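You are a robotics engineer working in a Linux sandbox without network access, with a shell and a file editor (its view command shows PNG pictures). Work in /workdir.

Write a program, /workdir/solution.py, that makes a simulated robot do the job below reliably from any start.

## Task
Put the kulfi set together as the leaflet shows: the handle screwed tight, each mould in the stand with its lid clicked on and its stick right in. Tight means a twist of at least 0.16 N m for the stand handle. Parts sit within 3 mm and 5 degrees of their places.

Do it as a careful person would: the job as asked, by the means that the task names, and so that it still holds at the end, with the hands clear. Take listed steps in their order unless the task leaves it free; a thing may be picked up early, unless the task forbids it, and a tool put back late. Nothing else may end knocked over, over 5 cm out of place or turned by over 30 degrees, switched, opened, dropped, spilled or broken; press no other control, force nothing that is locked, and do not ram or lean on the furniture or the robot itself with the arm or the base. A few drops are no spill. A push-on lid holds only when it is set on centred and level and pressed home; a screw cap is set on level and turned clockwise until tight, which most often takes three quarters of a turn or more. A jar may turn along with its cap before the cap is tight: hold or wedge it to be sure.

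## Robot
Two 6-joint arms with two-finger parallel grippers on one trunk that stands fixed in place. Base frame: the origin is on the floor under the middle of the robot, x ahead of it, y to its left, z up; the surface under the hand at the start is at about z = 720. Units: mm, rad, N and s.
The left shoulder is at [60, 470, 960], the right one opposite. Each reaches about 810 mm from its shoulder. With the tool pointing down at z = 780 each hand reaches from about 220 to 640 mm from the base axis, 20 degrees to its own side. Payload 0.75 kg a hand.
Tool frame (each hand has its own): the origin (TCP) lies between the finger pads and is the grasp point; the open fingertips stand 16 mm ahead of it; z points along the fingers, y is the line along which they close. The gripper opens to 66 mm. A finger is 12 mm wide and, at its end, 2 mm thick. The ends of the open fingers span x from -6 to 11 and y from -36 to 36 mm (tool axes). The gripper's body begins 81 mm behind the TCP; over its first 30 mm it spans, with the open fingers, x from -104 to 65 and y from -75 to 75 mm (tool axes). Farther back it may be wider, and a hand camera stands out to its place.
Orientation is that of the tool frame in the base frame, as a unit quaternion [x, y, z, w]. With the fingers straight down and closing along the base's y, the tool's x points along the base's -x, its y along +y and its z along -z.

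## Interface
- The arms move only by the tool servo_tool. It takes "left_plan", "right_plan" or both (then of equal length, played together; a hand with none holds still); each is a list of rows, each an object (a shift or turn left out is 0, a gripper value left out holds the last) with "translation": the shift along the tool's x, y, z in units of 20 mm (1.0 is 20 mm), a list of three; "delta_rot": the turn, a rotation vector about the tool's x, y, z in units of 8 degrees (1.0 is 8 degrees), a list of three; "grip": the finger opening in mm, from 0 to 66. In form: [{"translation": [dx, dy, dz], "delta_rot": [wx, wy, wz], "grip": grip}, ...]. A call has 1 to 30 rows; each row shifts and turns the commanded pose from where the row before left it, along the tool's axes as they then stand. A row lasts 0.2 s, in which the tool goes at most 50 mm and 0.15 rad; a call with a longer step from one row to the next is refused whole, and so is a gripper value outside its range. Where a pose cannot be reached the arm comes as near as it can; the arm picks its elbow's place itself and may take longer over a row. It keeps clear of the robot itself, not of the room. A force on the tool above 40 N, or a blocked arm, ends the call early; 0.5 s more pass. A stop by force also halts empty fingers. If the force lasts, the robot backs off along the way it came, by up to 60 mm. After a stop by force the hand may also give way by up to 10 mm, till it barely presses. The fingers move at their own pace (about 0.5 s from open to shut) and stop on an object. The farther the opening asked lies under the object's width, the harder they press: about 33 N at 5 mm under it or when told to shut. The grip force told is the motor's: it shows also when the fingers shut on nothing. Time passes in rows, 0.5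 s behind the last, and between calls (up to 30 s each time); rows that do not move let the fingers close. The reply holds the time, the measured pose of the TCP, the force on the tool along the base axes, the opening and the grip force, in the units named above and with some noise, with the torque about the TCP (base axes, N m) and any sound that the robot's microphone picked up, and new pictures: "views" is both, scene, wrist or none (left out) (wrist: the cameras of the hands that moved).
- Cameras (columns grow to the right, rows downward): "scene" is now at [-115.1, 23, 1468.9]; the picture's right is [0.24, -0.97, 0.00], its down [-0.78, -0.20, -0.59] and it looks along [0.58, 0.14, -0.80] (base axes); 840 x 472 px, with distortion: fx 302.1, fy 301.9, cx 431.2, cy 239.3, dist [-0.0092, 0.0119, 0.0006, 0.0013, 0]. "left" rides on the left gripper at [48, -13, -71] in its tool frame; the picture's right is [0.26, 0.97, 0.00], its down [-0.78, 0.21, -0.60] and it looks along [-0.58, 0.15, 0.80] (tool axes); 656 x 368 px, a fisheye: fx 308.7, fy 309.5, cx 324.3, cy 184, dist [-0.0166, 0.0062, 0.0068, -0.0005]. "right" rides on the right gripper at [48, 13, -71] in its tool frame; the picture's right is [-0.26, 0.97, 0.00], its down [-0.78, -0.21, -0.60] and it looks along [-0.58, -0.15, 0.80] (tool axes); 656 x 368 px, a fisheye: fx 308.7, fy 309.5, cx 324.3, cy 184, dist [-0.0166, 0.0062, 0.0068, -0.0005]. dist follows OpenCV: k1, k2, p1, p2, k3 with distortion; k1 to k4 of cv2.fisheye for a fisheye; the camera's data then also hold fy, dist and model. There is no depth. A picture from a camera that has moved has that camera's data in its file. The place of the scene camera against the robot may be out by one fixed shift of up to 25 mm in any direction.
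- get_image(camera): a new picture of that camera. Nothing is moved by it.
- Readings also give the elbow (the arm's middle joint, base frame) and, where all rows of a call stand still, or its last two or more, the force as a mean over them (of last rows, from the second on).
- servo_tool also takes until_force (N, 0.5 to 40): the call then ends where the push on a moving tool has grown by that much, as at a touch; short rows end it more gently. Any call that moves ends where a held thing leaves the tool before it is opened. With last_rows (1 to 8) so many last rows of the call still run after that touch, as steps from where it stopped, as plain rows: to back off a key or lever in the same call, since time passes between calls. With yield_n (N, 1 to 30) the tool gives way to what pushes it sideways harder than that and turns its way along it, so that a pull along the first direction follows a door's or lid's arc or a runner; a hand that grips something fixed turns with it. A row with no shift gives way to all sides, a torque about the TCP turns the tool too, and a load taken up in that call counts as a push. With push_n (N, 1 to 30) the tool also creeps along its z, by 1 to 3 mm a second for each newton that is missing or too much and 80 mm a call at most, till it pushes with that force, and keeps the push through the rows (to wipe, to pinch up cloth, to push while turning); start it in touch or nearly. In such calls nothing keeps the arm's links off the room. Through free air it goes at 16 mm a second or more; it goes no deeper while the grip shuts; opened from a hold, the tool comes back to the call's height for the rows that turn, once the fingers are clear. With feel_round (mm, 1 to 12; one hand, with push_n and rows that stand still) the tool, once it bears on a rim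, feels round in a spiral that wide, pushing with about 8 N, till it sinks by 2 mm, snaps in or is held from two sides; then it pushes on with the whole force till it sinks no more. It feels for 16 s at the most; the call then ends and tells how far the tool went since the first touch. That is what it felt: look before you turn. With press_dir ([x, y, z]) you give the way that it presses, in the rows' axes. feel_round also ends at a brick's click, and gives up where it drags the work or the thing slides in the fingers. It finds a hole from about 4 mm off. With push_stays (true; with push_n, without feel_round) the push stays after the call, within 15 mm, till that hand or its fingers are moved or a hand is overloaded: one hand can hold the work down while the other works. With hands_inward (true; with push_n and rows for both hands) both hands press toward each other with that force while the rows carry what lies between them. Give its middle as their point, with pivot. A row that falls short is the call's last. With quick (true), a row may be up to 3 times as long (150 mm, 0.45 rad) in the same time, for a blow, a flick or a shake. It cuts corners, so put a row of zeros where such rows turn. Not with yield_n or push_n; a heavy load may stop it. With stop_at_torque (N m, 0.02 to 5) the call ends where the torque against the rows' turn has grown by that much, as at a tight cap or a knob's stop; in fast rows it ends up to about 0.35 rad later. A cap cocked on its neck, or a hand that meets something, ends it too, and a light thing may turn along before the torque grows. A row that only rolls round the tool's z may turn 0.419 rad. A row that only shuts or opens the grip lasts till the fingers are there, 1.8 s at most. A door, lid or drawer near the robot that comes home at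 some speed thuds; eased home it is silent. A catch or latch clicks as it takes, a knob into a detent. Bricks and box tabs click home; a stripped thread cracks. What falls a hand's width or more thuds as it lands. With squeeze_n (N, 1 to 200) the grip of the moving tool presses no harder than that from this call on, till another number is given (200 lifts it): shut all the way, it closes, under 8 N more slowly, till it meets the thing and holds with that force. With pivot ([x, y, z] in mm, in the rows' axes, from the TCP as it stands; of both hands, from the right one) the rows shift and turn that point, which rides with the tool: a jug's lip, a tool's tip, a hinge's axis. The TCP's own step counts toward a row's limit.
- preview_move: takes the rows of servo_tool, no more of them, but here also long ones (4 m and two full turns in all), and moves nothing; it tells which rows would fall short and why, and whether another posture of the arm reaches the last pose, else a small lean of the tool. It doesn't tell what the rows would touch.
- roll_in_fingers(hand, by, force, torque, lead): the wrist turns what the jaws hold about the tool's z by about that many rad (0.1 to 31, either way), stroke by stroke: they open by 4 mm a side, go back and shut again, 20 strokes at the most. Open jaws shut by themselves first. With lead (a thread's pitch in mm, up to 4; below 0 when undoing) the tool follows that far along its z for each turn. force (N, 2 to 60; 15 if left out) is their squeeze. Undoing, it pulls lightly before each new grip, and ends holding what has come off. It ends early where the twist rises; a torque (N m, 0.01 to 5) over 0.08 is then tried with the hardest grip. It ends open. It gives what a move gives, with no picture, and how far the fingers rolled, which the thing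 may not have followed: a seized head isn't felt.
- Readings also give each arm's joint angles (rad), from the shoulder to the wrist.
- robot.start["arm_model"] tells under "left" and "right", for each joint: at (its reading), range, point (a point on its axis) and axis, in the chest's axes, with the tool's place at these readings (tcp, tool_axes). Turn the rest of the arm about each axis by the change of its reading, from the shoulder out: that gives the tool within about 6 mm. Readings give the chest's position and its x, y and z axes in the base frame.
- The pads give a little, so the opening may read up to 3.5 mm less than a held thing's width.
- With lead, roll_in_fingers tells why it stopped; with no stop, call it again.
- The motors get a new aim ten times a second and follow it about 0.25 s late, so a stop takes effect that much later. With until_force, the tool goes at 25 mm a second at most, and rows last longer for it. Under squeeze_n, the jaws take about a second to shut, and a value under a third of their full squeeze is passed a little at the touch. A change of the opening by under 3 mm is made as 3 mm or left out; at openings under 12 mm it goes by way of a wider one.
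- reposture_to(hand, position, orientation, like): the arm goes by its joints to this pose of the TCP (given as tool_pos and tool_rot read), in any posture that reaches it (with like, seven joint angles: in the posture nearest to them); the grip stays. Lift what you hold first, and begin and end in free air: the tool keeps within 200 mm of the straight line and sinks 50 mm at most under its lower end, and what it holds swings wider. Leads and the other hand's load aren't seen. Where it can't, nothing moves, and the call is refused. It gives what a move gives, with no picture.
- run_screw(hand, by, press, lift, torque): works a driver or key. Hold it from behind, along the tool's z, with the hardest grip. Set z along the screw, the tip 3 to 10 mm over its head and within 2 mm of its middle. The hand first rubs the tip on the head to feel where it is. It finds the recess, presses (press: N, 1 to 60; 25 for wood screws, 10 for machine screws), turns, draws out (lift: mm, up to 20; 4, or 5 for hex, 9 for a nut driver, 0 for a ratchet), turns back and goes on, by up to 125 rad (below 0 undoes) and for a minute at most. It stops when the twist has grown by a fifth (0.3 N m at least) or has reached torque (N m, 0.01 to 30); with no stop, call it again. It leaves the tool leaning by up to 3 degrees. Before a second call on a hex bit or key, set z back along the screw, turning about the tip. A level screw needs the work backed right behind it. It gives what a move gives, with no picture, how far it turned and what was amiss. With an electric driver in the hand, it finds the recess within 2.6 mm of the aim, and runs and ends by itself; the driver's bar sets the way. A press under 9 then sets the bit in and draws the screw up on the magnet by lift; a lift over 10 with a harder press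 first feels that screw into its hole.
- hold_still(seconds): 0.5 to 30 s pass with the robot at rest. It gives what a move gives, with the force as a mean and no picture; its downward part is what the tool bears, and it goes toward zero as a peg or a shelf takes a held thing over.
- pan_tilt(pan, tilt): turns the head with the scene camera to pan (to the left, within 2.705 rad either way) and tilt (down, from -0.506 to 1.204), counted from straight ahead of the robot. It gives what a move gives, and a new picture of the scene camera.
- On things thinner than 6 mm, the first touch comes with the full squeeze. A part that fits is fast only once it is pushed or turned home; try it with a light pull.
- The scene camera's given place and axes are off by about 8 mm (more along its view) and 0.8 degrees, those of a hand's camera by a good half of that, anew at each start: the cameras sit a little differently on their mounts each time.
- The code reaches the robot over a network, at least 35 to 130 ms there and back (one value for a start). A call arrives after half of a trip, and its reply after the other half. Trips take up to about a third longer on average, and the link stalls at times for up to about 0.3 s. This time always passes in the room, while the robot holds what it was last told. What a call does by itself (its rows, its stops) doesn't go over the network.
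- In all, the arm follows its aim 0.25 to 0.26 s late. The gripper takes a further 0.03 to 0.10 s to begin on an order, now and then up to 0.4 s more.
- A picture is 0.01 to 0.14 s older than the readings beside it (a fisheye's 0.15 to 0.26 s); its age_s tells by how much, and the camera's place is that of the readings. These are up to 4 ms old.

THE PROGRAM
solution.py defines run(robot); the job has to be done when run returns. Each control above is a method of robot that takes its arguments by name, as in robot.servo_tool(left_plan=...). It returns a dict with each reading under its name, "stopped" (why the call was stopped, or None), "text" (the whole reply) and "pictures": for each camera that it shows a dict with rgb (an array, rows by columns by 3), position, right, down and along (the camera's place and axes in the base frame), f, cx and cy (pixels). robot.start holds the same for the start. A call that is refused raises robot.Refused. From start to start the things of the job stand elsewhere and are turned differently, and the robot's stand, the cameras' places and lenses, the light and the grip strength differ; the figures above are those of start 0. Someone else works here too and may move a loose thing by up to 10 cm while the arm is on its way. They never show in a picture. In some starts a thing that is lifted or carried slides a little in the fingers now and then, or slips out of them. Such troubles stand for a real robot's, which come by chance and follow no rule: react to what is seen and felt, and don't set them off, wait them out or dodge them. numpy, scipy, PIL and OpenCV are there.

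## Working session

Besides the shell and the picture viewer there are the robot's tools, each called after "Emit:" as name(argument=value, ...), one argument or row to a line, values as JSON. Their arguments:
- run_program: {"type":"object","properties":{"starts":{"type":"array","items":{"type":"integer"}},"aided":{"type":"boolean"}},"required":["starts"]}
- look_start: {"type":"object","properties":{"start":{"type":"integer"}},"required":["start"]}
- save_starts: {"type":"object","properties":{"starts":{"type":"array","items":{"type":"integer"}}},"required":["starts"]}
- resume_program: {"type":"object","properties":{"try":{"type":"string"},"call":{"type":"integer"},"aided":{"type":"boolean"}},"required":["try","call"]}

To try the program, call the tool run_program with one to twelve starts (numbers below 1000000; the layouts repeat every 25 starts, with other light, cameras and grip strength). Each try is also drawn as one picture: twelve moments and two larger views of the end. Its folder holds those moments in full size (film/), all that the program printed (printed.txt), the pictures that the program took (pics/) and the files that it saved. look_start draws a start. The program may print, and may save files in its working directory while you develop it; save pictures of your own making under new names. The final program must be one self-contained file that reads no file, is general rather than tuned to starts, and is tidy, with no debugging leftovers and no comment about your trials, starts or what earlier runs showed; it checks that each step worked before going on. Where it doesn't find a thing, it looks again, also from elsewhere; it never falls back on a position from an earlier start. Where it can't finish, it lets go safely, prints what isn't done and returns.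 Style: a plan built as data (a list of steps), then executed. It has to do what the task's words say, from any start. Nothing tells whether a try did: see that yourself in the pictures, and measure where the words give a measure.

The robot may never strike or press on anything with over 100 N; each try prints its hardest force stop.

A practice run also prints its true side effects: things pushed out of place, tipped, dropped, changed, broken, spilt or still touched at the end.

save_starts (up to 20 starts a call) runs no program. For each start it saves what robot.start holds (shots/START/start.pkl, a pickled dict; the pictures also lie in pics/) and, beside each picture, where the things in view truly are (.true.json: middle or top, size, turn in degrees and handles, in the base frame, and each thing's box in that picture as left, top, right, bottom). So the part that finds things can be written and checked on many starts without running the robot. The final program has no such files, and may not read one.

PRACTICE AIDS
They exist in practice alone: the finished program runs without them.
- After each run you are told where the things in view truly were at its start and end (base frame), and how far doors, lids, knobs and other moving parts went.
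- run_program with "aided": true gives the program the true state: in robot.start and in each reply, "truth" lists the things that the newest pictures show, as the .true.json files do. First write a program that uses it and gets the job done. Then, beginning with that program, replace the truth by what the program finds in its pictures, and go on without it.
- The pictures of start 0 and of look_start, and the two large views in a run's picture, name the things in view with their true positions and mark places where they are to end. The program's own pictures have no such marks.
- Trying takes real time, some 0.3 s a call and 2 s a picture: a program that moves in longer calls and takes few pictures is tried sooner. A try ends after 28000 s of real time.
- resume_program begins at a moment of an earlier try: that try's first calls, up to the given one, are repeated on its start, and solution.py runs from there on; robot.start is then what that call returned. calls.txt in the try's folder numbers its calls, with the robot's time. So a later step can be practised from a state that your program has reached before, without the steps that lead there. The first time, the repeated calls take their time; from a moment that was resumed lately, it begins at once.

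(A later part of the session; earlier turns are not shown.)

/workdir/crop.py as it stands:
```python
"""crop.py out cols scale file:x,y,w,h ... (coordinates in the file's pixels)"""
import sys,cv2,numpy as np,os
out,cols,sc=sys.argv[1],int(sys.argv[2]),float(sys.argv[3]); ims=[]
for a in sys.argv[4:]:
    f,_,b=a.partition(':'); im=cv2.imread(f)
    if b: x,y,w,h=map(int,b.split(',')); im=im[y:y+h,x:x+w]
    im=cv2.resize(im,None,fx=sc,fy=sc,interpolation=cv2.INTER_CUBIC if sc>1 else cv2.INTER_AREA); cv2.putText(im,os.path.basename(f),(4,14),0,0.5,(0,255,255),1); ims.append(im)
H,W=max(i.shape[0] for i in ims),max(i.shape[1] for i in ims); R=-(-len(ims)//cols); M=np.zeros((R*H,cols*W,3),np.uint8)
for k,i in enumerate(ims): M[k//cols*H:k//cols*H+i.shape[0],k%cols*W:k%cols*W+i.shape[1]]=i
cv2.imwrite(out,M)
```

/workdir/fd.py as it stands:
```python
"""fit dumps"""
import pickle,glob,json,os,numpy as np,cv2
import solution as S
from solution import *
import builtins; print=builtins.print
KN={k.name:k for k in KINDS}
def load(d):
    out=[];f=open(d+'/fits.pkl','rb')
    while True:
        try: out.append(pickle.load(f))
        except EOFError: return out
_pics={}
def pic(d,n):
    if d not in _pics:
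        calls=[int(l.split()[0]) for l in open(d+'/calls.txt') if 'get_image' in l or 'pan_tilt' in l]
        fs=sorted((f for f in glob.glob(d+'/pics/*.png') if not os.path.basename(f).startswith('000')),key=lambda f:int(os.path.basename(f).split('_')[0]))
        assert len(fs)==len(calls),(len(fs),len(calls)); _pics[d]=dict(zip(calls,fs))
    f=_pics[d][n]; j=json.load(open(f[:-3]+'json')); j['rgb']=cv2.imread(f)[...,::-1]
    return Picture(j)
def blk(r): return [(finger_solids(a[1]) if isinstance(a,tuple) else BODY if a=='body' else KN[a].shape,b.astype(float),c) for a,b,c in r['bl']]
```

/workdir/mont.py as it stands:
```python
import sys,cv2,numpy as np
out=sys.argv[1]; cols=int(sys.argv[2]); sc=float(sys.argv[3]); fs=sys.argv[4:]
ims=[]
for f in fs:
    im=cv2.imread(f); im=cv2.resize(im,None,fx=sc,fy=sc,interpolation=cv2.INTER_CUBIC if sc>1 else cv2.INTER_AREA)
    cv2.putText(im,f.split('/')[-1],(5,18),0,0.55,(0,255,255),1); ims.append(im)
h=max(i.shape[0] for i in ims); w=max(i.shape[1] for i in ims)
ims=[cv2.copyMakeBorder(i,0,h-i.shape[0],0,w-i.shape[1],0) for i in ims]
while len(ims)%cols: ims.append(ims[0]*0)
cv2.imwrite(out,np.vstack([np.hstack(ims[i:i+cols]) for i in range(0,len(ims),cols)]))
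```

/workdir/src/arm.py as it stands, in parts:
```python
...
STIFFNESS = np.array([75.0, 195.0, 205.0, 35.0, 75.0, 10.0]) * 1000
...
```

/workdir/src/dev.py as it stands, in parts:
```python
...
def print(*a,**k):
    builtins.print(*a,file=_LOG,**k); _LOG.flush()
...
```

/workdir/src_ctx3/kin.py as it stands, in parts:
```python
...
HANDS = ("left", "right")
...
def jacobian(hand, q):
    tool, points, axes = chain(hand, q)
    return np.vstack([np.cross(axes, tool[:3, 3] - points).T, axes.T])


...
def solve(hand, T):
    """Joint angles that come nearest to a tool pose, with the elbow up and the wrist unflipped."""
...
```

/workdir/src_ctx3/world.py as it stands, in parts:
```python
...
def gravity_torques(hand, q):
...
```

```bash
cd /workdir && grep -n -v "^    miss" runs/024_start38/log.txt | cut -c1-170 | sed -n '91,165p' | grep -v "mould!! n1.*mould!! n1.*mould!!"; ls runs/024_start38/pics | grep scene
```

```text
92:  spot mould 0.22 ('TRUE', [491.0, 177.0, 765.0], -148.0, 0, [720.0, 810.0], 'est', [864.0, 32.0, 762.8], 0.0)
95:  spot mould 0.21 ('TRUE', [415.0, 131.0, 765.0], 12.0, 0, [720.0, 810.0], 'est', [340.0, 220.0, 763.1], 0.0)
98:  spot mould 0.32 ('TRUE', [292.0, 57.0, 765.0], -65.0, 0, [720.0, 810.0], 'est', [383.4, -306.7, 763.2], 0.0)
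101:  spot mould 0.24 ('TRUE', [491.0, 177.0, 765.0], -148.0, 0, [720.0, 810.0], 'est', [626.0, 48.0, 763.3], 0.0)
104:  spot mould 0.20 ('TRUE', [292.0, 57.0, 765.0], -65.0, 0, [720.0, 810.0], 'est', [346.0, -58.0, 763.3], 0.0)
107:  spot mould 0.29 ('TRUE', [415.0, 131.0, 765.0], 12.0, 0, [720.0, 810.0], 'est', [638.0, -368.0, 763.1], 0.1)
110:  spot mould 0.28 ('TRUE', [292.0, 57.0, 765.0], -65.0, 0, [720.0, 810.0], 'est', [246.0, 72.0, 763.7], 0.1)
113:  spot mould 0.28 ('TRUE', [491.0, 177.0, 765.0], -148.0, 0, [720.0, 810.0], 'est', [494.0, 176.0, 763.6], 0.1)
114:  look 157 left stand n176 s0.71-0.05 x1; mould n122 s0.87-0.10 x1 | 
115:  CHECKPOINT s02 call 157 t 316.7
116:STAND [513.18 -19.02] [-173.87   46.59   -0.79] 10.0 ['mould']
117:  look 160 right stand n798 s0.71-0.02 x5; mould n122 s0.82-0.06 x4 | 
118:  look 162 right stand n661 s0.70-0.02 x2; mould n122 s0.75-0.06 x4 | 
119:  look 164 right stand n482 s0.69-0.02 x3; mould n122 s0.74-0.06 x7 | 
123:  look 170 right stand n686 s0.71-0.02 x2; mould n113 s0.69-0.11 x1 | 
124:  look 173 right mould n113 s0.72-0.09 x0 | 
125:  look 178 right mould n122 s0.85-0.09 x1 | 
126:   ('TRUE', [368.0, -356.0, 765.0], -155.0, 0, [720.0, 810.0], 'est', [369.4, -356.8, 763.3], 0.1)
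127:  look 181 right stand!! n545 s0.20-0.03 x0; stand!! n553 s0.20-0.05 x2; stand!! n558 s0.23-0.06 x3 | 
128:TROUBLE 181 t 356.7 have the stand within reach: the stand is not where it was
129:  spot stand 0.82 ('TRUE', [464.0, 32.0, 754.0], -150.0, 0, [720.0, 788.0], 'est', [468.7, 26.6, 752.5], 0.1)
130:  look 187 left stand n768 s0.60-0.05 x8 | 
131:STAND [465.64  32.3 ] [-106.25  -28.47   -0.52] 10.0 []
132:  look 190 left stand n591 s0.66-0.03 x3 | 
133:  look 192 left stand n576 s0.66-0.03 x0 | 
134:  look 194 left stand n514 s0.62-0.03 x2 | 
139:lifted t 387.7 tcp [465.01  33.55 804.87] F [-7.7  8.8 -6.1] M [-0.1  -0.08  0.07] w 7.2 lag [ 2. 10. -9. -2.  5.  7.]
140:carried t 391.3 tcp [356.65   3.33 804.7 ] F [  8.4 -12.6 -12.6] M [0.18 0.14 0.02] w 7.2 lag [ -0. -12.   8.  -6.  -0.   9.]
141:down t 394.4 tcp [353.92   6.65 794.48] F [-12.2  15.7  11.5] M [-0.08 -0.03  0.07] w 7.2 lag [ 16.  29. -21.  -4.   5.  14.]
142:  look 203 left stand n576 s0.68-0.05 x0 | 
143:   ('TRUE', [353.0, 5.0, 754.0], 180.0, 0, [720.0, 788.0], 'est', [355.1, 5.0, 752.6], 0.1)
144:  CHECKPOINT s03 call 203 t 399.1
145:CHOOSE handle left lean 12 pick 0.0 put 0.0
146:  look 206 left handle n86 s0.62-0.08 x3 | 
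147:  look 208 left handle n108 s0.62-0.06 x6 | 
148:  look 210 left handle n120 s0.64-0.07 x4 | 
151:  look 214 left handle!! n112 s0.40-0.11 x3; handle n107 s0.66-0.13 x11 | 
152:  look 216 left stand n270 s0.71-0.04 x1; handle n105 s0.68-0.09 x0 | 
153:  look 219 right stand n789 s0.63-0.02 x4; handle n112 s0.73-0.04 x18 | 
154:  look 222 left stand n306 s0.69-0.03 x6; handle n105 s0.66-0.09 x1 | 
155:  look 223 right stand n750 s0.63-0.00 x4; handle n113 s0.65-0.00 x7 | 
159:    lower -1.5 [ 0.18  0.46 -1.37] [ 1.3 -2.3  3.2]
160:    lower -6 [ 0.1   0.63 -6.16] [ 1.9 -0.6  3.1]
161:    lower -9.5 [ 0.04  0.28 -8.82] [-0.7  1.8  3.2]
162:  look 231 left stand n182 s0.72-0.05 x3; handle n84 s0.68-0.09 x2 | 
163:  look 232 right stand n750 s0.63-0.00 x4; handle n125 s0.74-0.00 x3 | 
164:   ('TRUE', [353.0, 5.0, 844.0], -92.0, 0, [779.0, 908.0], 'est', [354.7, 5.1, 841.6], 0.1)
165:FITTED handle None [-0.13  0.06  0.37] [ 0. -0.] t 436.3
166:  CHECKPOINT s04 call 232 t 436.3
167:  look 234 right stand n750 s0.63-0.00 x3; handle n125 s0.73-0.00 x3 | 
168:  foot [-0.19 -0.07 58.86] twist 0.00 ('TRUE', [353.0, 5.0, 844.0], -92.0, 0, [779.0, 908.0], 'est', [354.6, 5.0, 841.5], 0.1) ('TRUE', [353.0, 5.0, 754.0], 180.0, 0,
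172:rolled False t 456.1 tcp [354.41   6.27 896.45] F [-1.8  2.5  6.6] M [ 0.11 -0.31  0.1 ] w 26.4 lag [ 2. 16. 17. -5. -9.  7.]
173:  look 245 right stand n750 s0.63-0.04 x2; handle n111 s0.66-0.04 x6 | 
174:  foot [-0.04 -0.08 57.76] twist 0.00 ('TRUE', [353.0, 5.0, 843.0], -48.0, 0, [778.0, 907.0], 'est', [354.7, 5.5, 840.4], 0.2) ('TRUE', [353.0, 5.0, 754.0], 180.0, 0,
178:rolled False t 473.8 tcp [355.25   7.62 895.36] F [-6.3  9.6  2.9] M [-0.16 -0.14  0.12] w 26.6 lag [-1. 19. 12. -3. -3.  4.]
179:  look 255 right stand n749 s0.63-0.04 x3; handle n113 s0.62-0.04 x6 | 
180:  foot [ 0.01 -0.11 56.85] twist 0.00 ('TRUE', [354.0, 6.0, 841.0], -3.0, 0, [777.0, 906.0], 'est', [356.1, 7.0, 839.5], 0.3) ('TRUE', [354.0, 6.0, 754.0], -179.0, 0,
182:rolled False t 493.1 tcp [355.65   7.62 894.99] F [-0.4 -0.5  6.4] M [ 0.04 -0.08  0.09] w 26.4 lag [ 1. 21. 10. -1.  3.  2.]
183:  look 263 right stand n749 s0.63-0.04 x2; handle n113 s0.63-0.04 x7 | 
184:  foot [-0.01 -0.1  55.63] twist 0.00 ('TRUE', [354.0, 6.0, 840.0], 42.0, 0, [776.0, 905.0], 'est', [356.1, 7.1, 838.3], 0.2) ('TRUE', [354.0, 6.0, 754.0], -179.0, 0,
000_scene.json
000_scene.png
008_scene.json
008_scene.png
009_scene.json
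009_scene.png
220_scene.json
220_scene.png
```

```bash
cd /workdir && python3 crop.py v/a.png 1 3 runs/024_start38/pics/009_scene.png:220,100,420,220; python3 mont.py v/b.png 2 0.6 runs/024_start38/o0022_left.jpg runs/024_start38/o0032_left.jpg runs/024_start38/o0181_right.jpg runs/024_start38/o0170_right.jpg; tail -12 runs/024_start38/printed.txt | cut -c1-400
```

```text
TROUBLE 181 t 356.7 have the stand within reach: the stand is not where it was
The kulfi set is put together.
```

View /workdir/v/a.png

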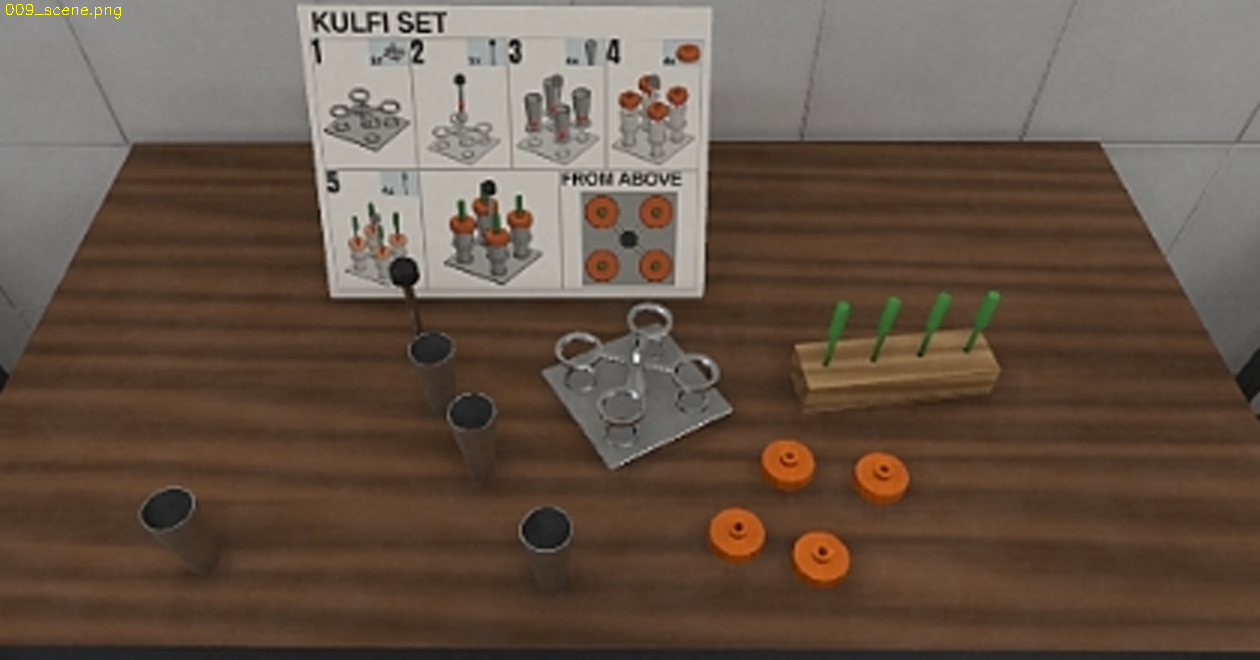

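View /workdir/v/b.png

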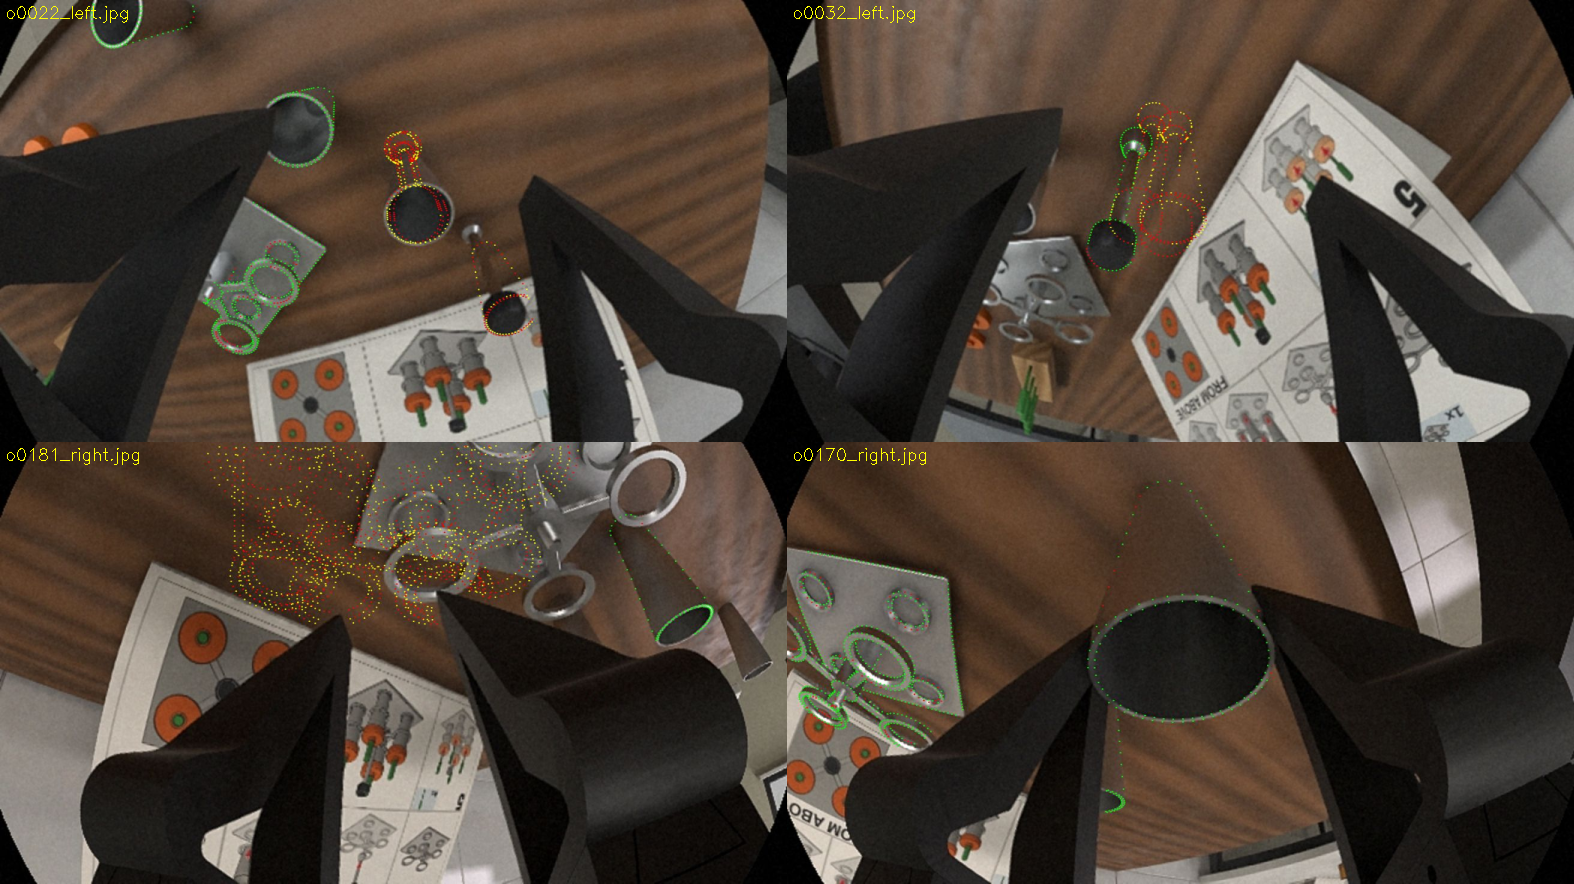

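```bash
cd /workdir
cat > t28.py <<'E'
from fd import *
import sys
M={}
for d in sorted(glob.glob('runs/%s_*'%sys.argv[1])):
    M[d]=[r for r in load(d) if 'q0' in r]
pickle.dump(M,open('v/moves%s.pkl'%sys.argv[1],'wb'))
print({d:len(m) for d,m in M.items()})
E
python3 t28.py 024
cat > t29.py <<'E'
from fd import *
M=pickle.load(open('v/moves024.pkl','rb'))
np.set_printoptions(precision=1,suppress=True,linewidth=200)
for j in range(6):
  print('joint',j+1)
  for d,m in M.items():
    out=''
    for h in HANDS:
        A=[];b=[];by=[]
        for r in m:
            if r['hand']!=h or not r['free'] or not r['aims']: continue
            aims=[r['a0']]+r['aims'] if len(r['aims'])<3 else r['aims']
            da=aims[-1][j]-aims[-2][j]; dq=r['q'][j]-r['q0'][j]
            if abs(dq)<0.002 or np.sign(da)!=np.sign(dq) or abs(da)<0.001: continue
            w=np.sign(dq); g=gravity_torques(h,r['q'])[j]
            A.append([1,g,w,w*abs(g)]); b.append((r['a'][j]-r['q'][j])*1e3); by.append(r['by'])
        A=np.array(A);b=np.array(b);by=np.array(by)
        if j in(0,5): A[:,[1,3]]=0
        x=np.linalg.solve(A.T@A+1e-2*np.eye(4),A.T@b); e=b-A@x
        out+=' %s n%3d %-26s sd track %.1f creep %.1f |'%(h[0],len(b),x,e[by=='track'].std(),e[by=='creep'].std())
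    if d[-2:] in('33','40','43','51','60'): print(d[-2:],out)
E
python3 t29.py 2>/dev/null
```

```text
{'runs/024_start33': 434, 'runs/024_start36': 407, 'runs/024_start38': 496, 'runs/024_start40': 472, 'runs/024_start41': 160, 'runs/024_start42': 415, 'runs/024_start43': 490, 'runs/024_start44': 409, 'runs/024_start50': 388, 'runs/024_start51': 406, 'runs/024_start52': 430, 'runs/024_start60': 428}
joint 1
33  l n 35 [0.8 0.  5.8 0. ]          sd track 1.7 creep 1.4 | r n 24 [-1.9  0.   3.4  0. ]      sd track 2.4 creep 3.4 |
40  l n 29 [-0.   0.   5.1  0. ]      sd track 1.7 creep 2.7 | r n 38 [-0.1  0.   5.3  0. ]      sd track 2.4 creep 3.3 |
43  l n 44 [-0.1  0.   4.9  0. ]      sd track 2.5 creep 1.7 | r n 44 [4.9 0.  5.  0. ]          sd track 2.0 creep 2.1 |
51  l n 27 [-0.1  0.   5.   0. ]      sd track 1.7 creep 1.1 | r n 33 [5.8 0.  6.4 0. ]          sd track 1.7 creep 2.3 |
60  l n 13 [-3.4  0.   4.6  0. ]      sd track 2.2 creep 0.9 | r n 41 [0.6 0.  3.6 0. ]          sd track 1.5 creep 1.5 |
joint 2
33  l n 64 [ 8.1 -3.7 -3.3  2. ]      sd track 3.0 creep 5.1 | r n 61 [10.6 -3.3  5.2  1. ]      sd track 2.6 creep 2.2 |
40  l n 53 [ 1.3 -2.8  3.9  1. ]      sd track 2.8 creep 1.2 | r n 81 [-6.  -2.1  3.4  1.3]      sd track 3.6 creep 5.6 |
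43  l n 75 [-2.4 -2.4 11.2  0.1]      sd track 4.4 creep 3.9 | r n 71 [ 2.  -4.5 -2.   1.7]      sd track 3.2 creep 5.5 |
51  l n 48 [-0.9 -2.4  0.6  1.5]      sd track 2.3 creep 2.2 | r n 66 [14.6 -4.3 -2.3  2. ]      sd track 3.7 creep 5.7 |
60  l n 28 [31.7 -5.4  1.6  1.5]      sd track 4.6 creep 5.3 | r n 97 [-2.1 -2.5  7.7  0.7]      sd track 4.1 creep 2.4 |
joint 3
33  l n 70 [ 0.9 -2.4  2.1  1.7]      sd track 7.4 creep 4.7 | r n 65 [ 8.1 -2.7  2.5  1.3]      sd track 6.2 creep 5.0 |
40  l n 60 [-6.8 -0.6  5.2  0.6]      sd track 4.3 creep 4.8 | r n 87 [ 6.2 -2.2  2.7  1.6]      sd track 7.4 creep 8.2 |
43  l n 82 [ 1.  -2.9  1.   2.3]      sd track 4.8 creep 7.0 | r n 75 [-1.   0.5 17.5 -2.7]      sd track 6.5 creep 6.8 |
51  l n 54 [-7.  -0.8  2.8  1.6]      sd track 3.7 creep 4.1 | r n 66 [-4.  -0.6  1.9  1.7]      sd track 7.0 creep 10.2 |
60  l n 26 [-13.9  -0.3   0.8   2.2]  sd track 4.3 creep 2.0 | r n102 [-2.1 -1.4  2.1  1.8]      sd track 4.6 creep 5.7 |
joint 4
33  l n 44 [ -2.1 -55.7   2.2   3.2]  sd track 4.5 creep 3.7 | r n 39 [-3.4  2.6  3.7 -4.1]      sd track 4.9 creep 5.0 |
40  l n 36 [  0.3 -21.1   2.1   2.7]  sd track 2.8 creep 4.1 | r n 36 [  4.5 -34.3   3.  -21. ]  sd track 6.2 creep 6.0 |
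43  l n 50 [  0.6 -14.7   0.3   6.5]  sd track 4.8 creep 2.5 | r n 57 [  4.  -35.8   3.2  -5.2]  sd track 5.9 creep 5.7 |
51  l n 38 [  2.4 -16.6   7.8 -33.9]  sd track 4.1 creep 3.1 | r n 35 [  5.  -41.1   0.8  -4. ]  sd track 4.4 creep 2.1 |
60  l n 21 [  6.4 -21.9   2.3  -1.4]  sd track 5.9 creep 4.8 | r n 39 [  0.8 -25.8   1.3   1.2]  sd track 3.1 creep 2.9 |
joint 5
33  l n 82 [ -2.9 -16.2   2.4  -3.3]  sd track 4.6 creep 4.6 | r n 76 [ -1.9 -12.4   1.1   5.5]  sd track 5.5 creep 4.7 |
40  l n 65 [-0.7 -9.7  0.8  8.4]      sd track 4.5 creep 3.3 | r n100 [  2.8 -36.7   0.6   7.1]  sd track 4.7 creep 5.2 |
43  l n 95 [  0.6 -17.9   2.6  -5.3]  sd track 3.9 creep 5.3 | r n 81 [  2.  -31.3   0.6   2.8]  sd track 5.6 creep 4.7 |
51  l n 64 [ -0.2 -16.2   1.5   3. ]  sd track 3.6 creep 3.7 | r n 86 [-13.3  15.9   1.6   3.8]  sd track 6.2 creep 6.5 |
60  l n 30 [-7.8  7.4  0.2  7.4]      sd track 3.9 creep 4.6 | r n119 [-3.7 -1.6  1.7 -0.5]      sd track 4.1 creep 4.1 |
joint 6
33  l n 50 [-0.4  0.   7.7  0. ]      sd track 9.2 creep 6.3 | r n 43 [-1.5  0.   7.1  0. ]      sd track 6.8 creep 6.0 |
40  l n 46 [-1.1  0.   6.7  0. ]      sd track 3.3 creep 3.6 | r n 52 [-5.5  0.   4.1  0. ]      sd track 7.4 creep 4.7 |
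43  l n 56 [-2.2  0.   5.7  0. ]      sd track 5.6 creep 3.3 | r n 64 [6.6 0.  4.4 0. ]          sd track 8.5 creep 6.5 |
51  l n 45 [-2.   0.   4.5  0. ]      sd track 4.9 creep 4.2 | r n 44 [3.  0.  4.2 0. ]          sd track 3.9 creep 1.7 |
60  l n 19 [-1.5  0.   5.4  0. ]      sd track 5.0 creep 5.1 | r n 46 [-2.1  0.   5.4  0. ]      sd track 4.4 creep 5.5 |
```

```bash
cd /workdir && cat > t30.py <<'E'
from fd import *
import sys
M=pickle.load(open('v/moves024.pkl','rb'))
np.set_printoptions(precision=1,suppress=True,linewidth=200,formatter={'float':lambda x:'%5.1f'%x})
for r in M['runs/024_start'+sys.argv[1]]:
    if int(sys.argv[2])<=r['n']<=int(sys.argv[3]):
        h=r['hand']; c=lambda x:np.clip(x*1e3,-99,99)
        print(r['n'],h[0],r['by'][:2],'da',c(r['a']-r['a0']),'dq',c(r['q']-r['q0']),'lag',c(r['a']-r['q']),'tq',jacobian(h,r['q']).T@(r['F']*[1,1,1,1e3,1e3,1e3])/STIFFNESS*-1e3)
E
python3 t30.py 51 462 474;echo; python3 t30.py 60 484 494; echo; python3 t30.py 43 624 659
```

```text
462 r cr da [ -3.9  -2.2  21.4   0.3 -19.2  -4.0] dq [ -3.5   1.5  14.4   0.3 -20.1   0.1] lag [ -2.6 -20.1  13.0   4.2 -19.4  -0.9] tq [-11.0   8.5   7.0 -10.9   6.0  -7.2]
465 r cr da [  4.8  -6.1  13.0  -0.3  -6.9   4.8] dq [  0.2   0.6  20.6  -0.2  -8.2   0.0] lag [  2.0 -26.8   5.5   4.1 -18.1   3.8] tq [  5.3   5.3  13.4   2.7  26.6   1.8]
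466 r cr da [ -5.2  14.6 -41.8   0.3  27.2  -5.1] dq [  0.4   3.7 -34.3  -0.4  28.1   0.1] lag [ -3.5 -15.9  -1.9   4.9 -19.0  -1.3] tq [ -3.9  -5.8 -17.3  -5.0 -37.0  -8.1]
467 r cr da [ -0.9  -7.5  29.6   0.1 -22.1  -1.1] dq [ -1.8   1.0  11.1   0.5 -18.2   0.0] lag [ -2.7 -24.4  16.5   4.5 -22.9  -2.4] tq [ -3.4   7.2   8.8  -5.1  12.3  -9.2]
468 r cr da [ 15.5  -5.7   6.1  -1.0  -0.5  15.6] dq [  2.3  -0.1  11.3  -0.3  -2.8   6.9] lag [ 10.5 -29.9  11.3   3.8 -20.6   6.3] tq [  4.5   4.4   8.8   2.6  17.0   9.8]
469 r cr da [ -0.1  16.0 -20.8   0.0   4.9  -0.0] dq [  0.1  -0.3  -5.2   0.4   1.2   0.0] lag [ 10.3 -13.7  -4.4   3.5 -17.0   6.2] tq [  1.2  -7.0 -19.3   1.4 -40.3   5.0]
470 r cr da [ -2.6 -13.3  47.6   0.2 -34.3  -2.8] dq [ -0.1   1.0  25.9  -0.3 -28.3  -0.0] lag [  7.8 -27.9  17.3   4.0 -23.0   3.4] tq [ -3.1   7.5  12.2  -2.9  20.7   1.9]
471 r cr da [ -1.3   1.0  22.3   0.1 -23.2  -1.5] dq [  0.1   0.0  24.6   0.3 -22.5  -0.0] lag [  6.4 -27.0  15.0   3.8 -23.7   1.9] tq [  2.8   3.6   9.8   0.4  19.5   0.8]
472 r cr da [  4.2   9.0  22.0  -0.2 -31.0   4.0] dq [  0.0   3.0  28.3  -0.5 -35.9   0.0] lag [ 10.5 -21.0   8.8   4.0 -18.9   5.9] tq [  2.9   5.9   5.0   1.8   4.3   4.9]
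473 r cr da [-14.5  24.5  -7.5   0.9 -16.9 -14.8] dq [ -1.9  13.7   2.6   0.5 -18.0  -6.8] lag [ -2.2 -10.2  -1.4   4.5 -17.8  -2.1] tq [ -6.1   3.2  -3.0  -6.3 -12.5 -10.0]
474 r tr da [  5.9 -62.8 -99.0   2.7  99.0   2.1] dq [  0.6 -34.5 -99.0   0.7  99.0  -1.8] lag [  3.1 -38.5 -12.0   6.5  -9.8   1.8] tq [ -5.4 -10.7  -3.0  -2.1   7.7   0.3]

484 l tr da [-99.0  99.0 -99.0  99.0  99.0 -99.0] dq [-99.0  99.0 -99.0  99.0  99.0 -99.0] lag [ -3.5   1.7  -7.1   9.5 -13.1  -3.9] tq [-16.8  -0.8 -11.2   7.6 -19.4  -1.3]
486 r tr da [ -7.1  27.8  27.7  -9.6 -35.0  -8.1] dq [ -1.5   5.4  16.9 -11.9 -31.2  -5.2] lag [ -7.3 -10.3   1.0   3.2  -3.5 -11.1] tq [ -2.6   8.9   8.2  -9.6   5.8 -12.5]
487 r cr da [  1.8  15.0  -8.7   0.1  -6.5   1.0] dq [  0.0  14.4  -0.6  -0.6  -5.0   0.0] lag [ -5.5  -9.7  -7.1   3.9  -5.1 -10.2] tq [  2.4   2.6  -4.5   1.0 -13.7  -8.9]
490 r cr da [  9.8  -6.0  19.0  -0.8 -14.1   8.3] dq [  1.4  -0.2   2.8  -1.7  -8.7  -0.0] lag [  3.0 -15.6   9.1   4.8 -10.4  -1.8] tq [  8.1  11.1   9.8   1.7   6.8   4.4]
491 r cr da [  0.7   9.5 -17.2  -0.5   7.6   1.8] dq [  1.7   5.8   2.1   0.4  -0.2  -0.1] lag [  1.9 -11.9 -10.2   3.9  -2.7   0.1] tq [ -3.0  -2.9 -13.4   4.3 -24.0  12.5]
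492 r cr da [-10.3  21.0 -40.6   0.5  20.8  -7.9] dq [ -1.9  20.4 -36.8  -0.4  20.2   0.4] lag [ -6.5 -11.2 -14.1   4.8  -2.1  -8.2] tq [ -8.1  -5.4 -18.1  -4.3 -31.6 -13.3]
493 r cr da [  9.6  -9.7  34.5  -0.1 -25.8   6.4] dq [  0.3  -0.2   8.8  -0.4 -16.5  -0.2] lag [  2.7 -20.7  11.6   5.0 -11.4  -1.6] tq [  0.7  14.0  21.0  -4.9  26.7   6.6]
494 r tr da [ -5.2 -32.8 -93.9  -4.0  84.3  14.2] dq [ -0.9 -19.6 -62.6  -1.0  72.7   7.1] lag [ -1.6 -33.9 -19.8   2.1   0.2   5.5] tq [  3.1 -14.9  -8.7   7.2  -0.6  10.5]

624 r tr da [  2.4  24.8  26.3 -87.6 -23.2  92.8] dq [  1.5  25.6  33.2 -99.0 -30.8  99.0] lag [ 10.9 -18.8   2.1  -9.7   1.3  12.0] tq [  3.9   8.3   8.0  11.2  -0.1   0.4]
625 r cr da [-12.2  13.0 -10.9  -2.2 -10.4  -4.9] dq [ -2.4  10.7   0.7  -1.4  -9.4   0.3] lag [  1.1 -16.5  -9.5 -10.4   0.3   6.8] tq [  3.5   3.8  -2.8  -8.2  -7.5 -16.6]
628 r cr da [ -4.4   4.9  -5.4   1.0  -3.1  -3.9] dq [ -3.8   5.0   0.1  -0.1  -3.7  -2.1] lag [  0.5 -16.6 -14.9  -9.3   0.9   5.0] tq [  2.4   0.4 -11.5 -16.4 -13.7 -10.2]
629 r cr da [ -0.6   0.4  -5.8   7.5   2.0  -9.3] dq [  0.1  -0.2  -2.9   3.1  -0.3  -8.8] lag [ -0.2 -16.0 -17.8  -4.9   3.2   4.6] tq [  4.0  -2.1 -14.3 -17.6 -14.0  -4.4]
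630 r cr da [ -1.5   1.4  -5.8   6.1   0.9  -8.2] dq [ -3.0   4.9  -8.7   5.7   0.4  -7.8] lag [  1.3 -19.5 -14.9  -4.5   3.6   4.2] tq [  8.7  -2.0 -13.6 -14.3 -15.3   0.9]
631 r cr da [ 13.2  -0.0  -4.5   4.8  12.2   2.2] dq [  3.9  -0.4  -4.6   5.1  11.1  -2.0] lag [ 10.5 -19.1 -14.8  -4.7   4.8   8.3] tq [  7.9   0.5 -11.0 -11.1 -13.6   2.1]
632 r cr da [  1.3  10.3   0.5 -14.3  -3.9  18.0] dq [  1.2   8.0  -1.8  -8.8  -0.4  13.8] lag [ 10.5 -16.8 -12.6 -10.2   1.2  12.5] tq [ 13.6   3.7  -7.7  -6.3 -15.5   0.2]
633 r cr da [  2.8   2.3  42.2 -61.3 -16.4  75.2] dq [  4.8  -0.4  17.6 -71.2 -17.8  74.7] lag [  8.6 -14.1  12.0  -0.3   2.6  13.1] tq [ -4.4  19.4  20.5  25.2   7.2   2.1]
634 r tr da [ -2.8 -84.7 -62.0  96.0  42.6 -99.0] dq [ -2.0 -61.1 -40.5  99.0  40.3 -99.0] lag [  7.8 -37.8  -9.5 -19.7   4.9  20.8] tq [ -6.6 -11.2  -4.8 -11.2   3.6  -7.8]
635 r tr da [  7.0  42.7  25.7  -7.5  15.0  23.9] dq [  3.0  28.1   6.6 -18.1  14.9  33.2] lag [ 11.8 -23.2   9.5  -9.0   5.0  11.6] tq [  0.1   8.9   8.8  11.2   4.1   0.7]
638 r tr da [  1.3  16.9  24.3 -51.0 -27.0  63.4] dq [  1.0  13.9  26.6 -38.1 -25.4  46.6] lag [ 12.1 -20.3   7.2 -21.9   3.3  28.3] tq [  2.4  10.0  10.0  12.9   1.5  -2.0]
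639 r cr da [ -0.5   8.4   0.9 -12.3  -4.3  14.6] dq [ -0.4   7.7   0.6 -11.8  -5.4  13.8] lag [ 12.0 -19.5   7.5 -22.3   4.5  29.2] tq [ -2.5  10.5   8.6  10.6   1.1  -0.6]
642 r cr da [-12.6   0.3   7.5 -10.7 -13.0   4.9] dq [ -5.6   3.0   7.1 -10.7 -11.6   5.4] lag [  5.0 -22.2   7.9 -22.3   3.1  28.7] tq [-10.1   6.0   9.1   8.7   7.3  -1.8]
643 r cr da [ 11.1   7.4 -38.3  40.8  21.7 -42.4] dq [  2.7   3.8 -18.2  27.6  17.1 -22.1] lag [ 13.4 -18.6 -12.3  -9.2   7.7   8.3] tq [ 10.4  -0.8 -12.7 -12.7 -14.8   2.8]
644 r cr da [ -3.2   9.9  -0.0 -12.7  -6.8  13.4] dq [  0.4   8.5  -0.2  -9.2  -3.7   4.8] lag [  9.8 -17.2 -12.1 -12.6   4.6  17.0] tq [ 13.7   2.8  -8.9  -8.5 -16.4   1.3]
645 r cr da [  7.9   3.1  44.8 -64.4 -13.0  82.9] dq [  5.1  -0.2  17.7 -77.5 -12.8  85.2] lag [ 12.6 -13.9  15.0   0.5   4.3  14.7] tq [ -3.5  19.5  20.0  26.9   5.5   4.1]
646 r tr da [ -3.4 -76.0 -61.5  88.3  42.2 -99.0] dq [  1.1 -52.2 -35.3  99.0  39.2 -99.0] lag [  8.0 -37.8 -11.3 -16.6   7.3  14.9] tq [  2.4 -15.5 -11.3 -15.3  -1.2  -1.7]
647 r tr da [ -5.4  24.6  32.2  10.6  -6.6  -5.8] dq [ -0.1   4.7  15.8   9.3  -2.2  -6.8] lag [  2.7 -17.9   5.2 -15.3   2.9  15.9] tq [  0.2  10.2   8.8  12.4   1.1   0.9]
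650 r tr da [ -1.4  18.7  15.9 -54.3 -19.3  69.0] dq [ -1.2  20.3  17.1 -58.8 -22.9  70.9] lag [  2.5 -19.4   4.1 -10.8   6.6  13.9] tq [ -0.8   8.9   8.8   9.8   2.1  -3.2]
651 r cr da [  0.0  10.9  -5.6  -6.9  -2.1   8.5] dq [  0.4   9.4  -0.3  -1.9  -0.3   0.3] lag [  2.2 -17.9  -1.2 -15.8   4.7  22.1] tq [  0.8   6.1   0.2   0.2  -5.4  -0.5]
654 r cr da [ -0.8   7.7 -14.1   8.4   2.0 -10.7] dq [ -1.6   9.0  -5.5   3.5  -0.9  -1.3] lag [  3.0 -19.2  -9.8 -11.0   7.7  12.8] tq [  3.7   0.9 -10.7 -13.3 -12.4  -3.1]
655 r cr da [ -0.1  -4.6  -2.4   9.1   2.8 -11.2] dq [ -1.4   0.7  -0.4   3.0  -0.2  -6.0] lag [  4.3 -24.5 -11.8  -4.9  10.7   7.6] tq [ 10.0  -1.1  -8.7  -9.2 -11.2  -2.0]
656 r cr da [ 14.3  -0.9   8.3  -9.6   8.1  20.6] dq [  4.3  -0.6   0.2  -1.8   7.3   7.1] lag [ 14.3 -24.8  -3.7 -12.6  11.4  21.2] tq [ 11.0   2.4  -1.9  -0.4  -5.9   0.2]
657 r cr da [  1.4  11.3  -3.3 -10.3  -2.2  13.4] dq [  0.5   6.2  -0.7 -10.3   0.3  14.1] lag [ 15.2 -19.7  -6.2 -12.6   9.0  20.5] tq [ 15.7   5.5  -4.0  -2.8 -13.7  -1.5]
658 r cr da [  5.1   8.3  30.7 -51.3 -10.8  65.9] dq [  5.8   2.3  12.6 -62.7 -11.3  69.8] lag [ 14.5 -13.8  11.9  -1.2   9.4  16.5] tq [  1.8  18.7  16.0  23.2   0.4   4.8]
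659 r tr da [ -5.2 -76.4 -57.9  92.2  39.9 -99.0] dq [  0.3 -54.9 -27.6  97.9  44.2 -99.0] lag [  9.0 -35.2 -18.4  -6.8   5.2   2.2] tq [  0.2 -15.0 -11.5 -16.3  -0.1  -0.2]
```

```bash
cd /workdir && cat src/exp5.py src/exp6.py | cut -c1-220; head -c 2500 runs/010_start0/printed.txt; sed -n 1,8p runs/024_start43/calls.txt | cut -c1-400; sed -n 628,633p runs/024_start43/calls.txt | cut -c1-600
```

```text
def run(robot):
    q0={'left':inverse('left',pose([440,300,950],hand_axes(-0.5,0))),'right':inverse('right',pose([400,-150,950],hand_axes(0.2,0.5)))}
    aim={h:forward(h,read_joints(robot.start,h)) for h in HANDS}; log=[]
    def go(Q,rest=1,tag='',m=1):
        plans={}
        n=max(len(between(aim[h],forward(h,Q[h]))) for h in HANDS)*m
        for h in HANDS:
            rows=[]; d=difference(forward(h,Q[h]),aim[h]); A0=aim[h]
            for i in range(n):
                T=nudge(A0,d*(i+1)/n); step=inv(aim[h])@T; aim[h]=T
                rows.append({"translation": (step[:3, 3] / 20).tolist(),"delta_rot": (rotvec(step[:3, :3]) / np.radians(8)).tolist()})
            plans[h+'_plan']=rows+[{"translation":[0,0,0]}]*rest
        r=robot.servo_tool(**plans); rec(r,Q,tag)
    def rec(r,Q,tag): log.append(dict(tag=tag,t=r['time'],aim={h:Q[h].copy() for h in HANDS},q={h:read_joints(r,h) for h in HANDS},w={h:np.r_[r[h+'_force'],r[h+'_moment']] for h in HANDS}))
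    go(q0,3,'start'); Q={h:q0[h].copy() for h in HANDS}; S=np.array([1.5,3,2.5,1.5,1.5,1.5])*1e-3
    def cart(d,tag,m=1):
        for h in HANDS:
            R=rot_z(q0[h][0]); Q[h]=inverse(h,nudge(forward(h,Q[h]),np.r_[R@d[:3],R@d[3:]]))
        go(Q,0,tag,m)
    cart([10,0,-10,0,0,0],'pre')
    for i in range(20): cart([0.5,0,-1,0,0,0],'shift')
    for i in range(8): cart([1,0,-2,0,0,0],'slowshift',10)
    for i in range(24): cart([0.3,0,-0.3,0,0.0015,0],'pitch')
    for i in range(8): cart([1,0,-2,0,0.005,0],'slowpitch',10)
    for i in range(5):
        cart([-10,0,20,0,0,0],'B'); cart([10,0,-20,0,0,0],'A')
    for i in range(5):
        cart([-10,0,20,0,0.03,0],'Br'); cart([10,0,-20,0,-0.03,0],'Ar')
    for i in range(20): cart([0,0.7,0,0,0,0],'side')
    for i in range(6): cart([0,0,0,0,0,0],'zero')
    for i in range(10): cart([0,0,0,0,0,0.3],'roll')
    pickle.dump(log,open('log.pkl','wb'))
def run(robot):
    L=restore(robot,'/workdir/runs/008_start0/on.ck'); A=L.arms['left']; B=L.arms['right']; S=L.stand; H=L.of('handle')[0]
    def see(tag):
        S.frame.loosen([2,2,0,0,0,0.2]); H.frame.reset(S.frame,pose([0,0,H.frame.T[2,3]]),[.2,.2,1,.005,.005,0]); L.look('right',tag,[H,S]); print(L.true(H),L.true(S),'foot',apply(inv(S.at),H.at[:3,3]),'tcp',apply(inv(S.
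    try:
        H.frame.attach(S.frame,FIXED)
        L.roll('left',2.9-A.tool.q[5],stop_at_torque=0.12,push_n=5)
        for k in range(8):
            A.send([],rest=1,grip=42); L.state('left','open'); L.roll('left',-2.8-A.tool.q[5]); see('roll')
            T=forward('left',A.tool.q); r=L.robot.reposture_to(hand='left',position=T[:3,3].tolist(),orientation=Rotation.from_matrix(T[:3,:3]).as_quat().tolist()); L.on(r); A.aim=T
            R=A.at[:3,:3]; T=pose(apply(H.at,[0,0,120]),rot(np.cross(R[:,2],-UP))@R); print(A.settle(T,within=(0.9,2,0.012)))
            A.send([],rest=1,grip=0); L.state('left','shut')
            for j in range(2):
                r=L.roll('left',2.8,step=0.3,stop_at_torque=0.12,push_n=5); L.state('left','   ')
                if r['stopped']: break
            L.look('left','rolled',[H,S])
            if r['stopped']: break
        see('end')
        checkpoint(L,'tight')
        for j in range(4):
            L.roll('left',0.02,rest=1,push_n=8); see('more')
    finally: L.save()
1 0.9 s reposture_to
2 1.7 s reposture_to
3 6.2 s servo_tool
4 10.4 s servo_tool
5 12.1 s servo_tool
6 13.4 s pan_tilt
7 13.6 s get_image
8 21.2 s servo_tool
628 1016.1 s servo_tool
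629 1017.1 s servo_tool
630 1018.1 s servo_tool
631 1019.4 s servo_tool
632 1020.4 s servo_tool
633 1021.8 s servo_tool
```

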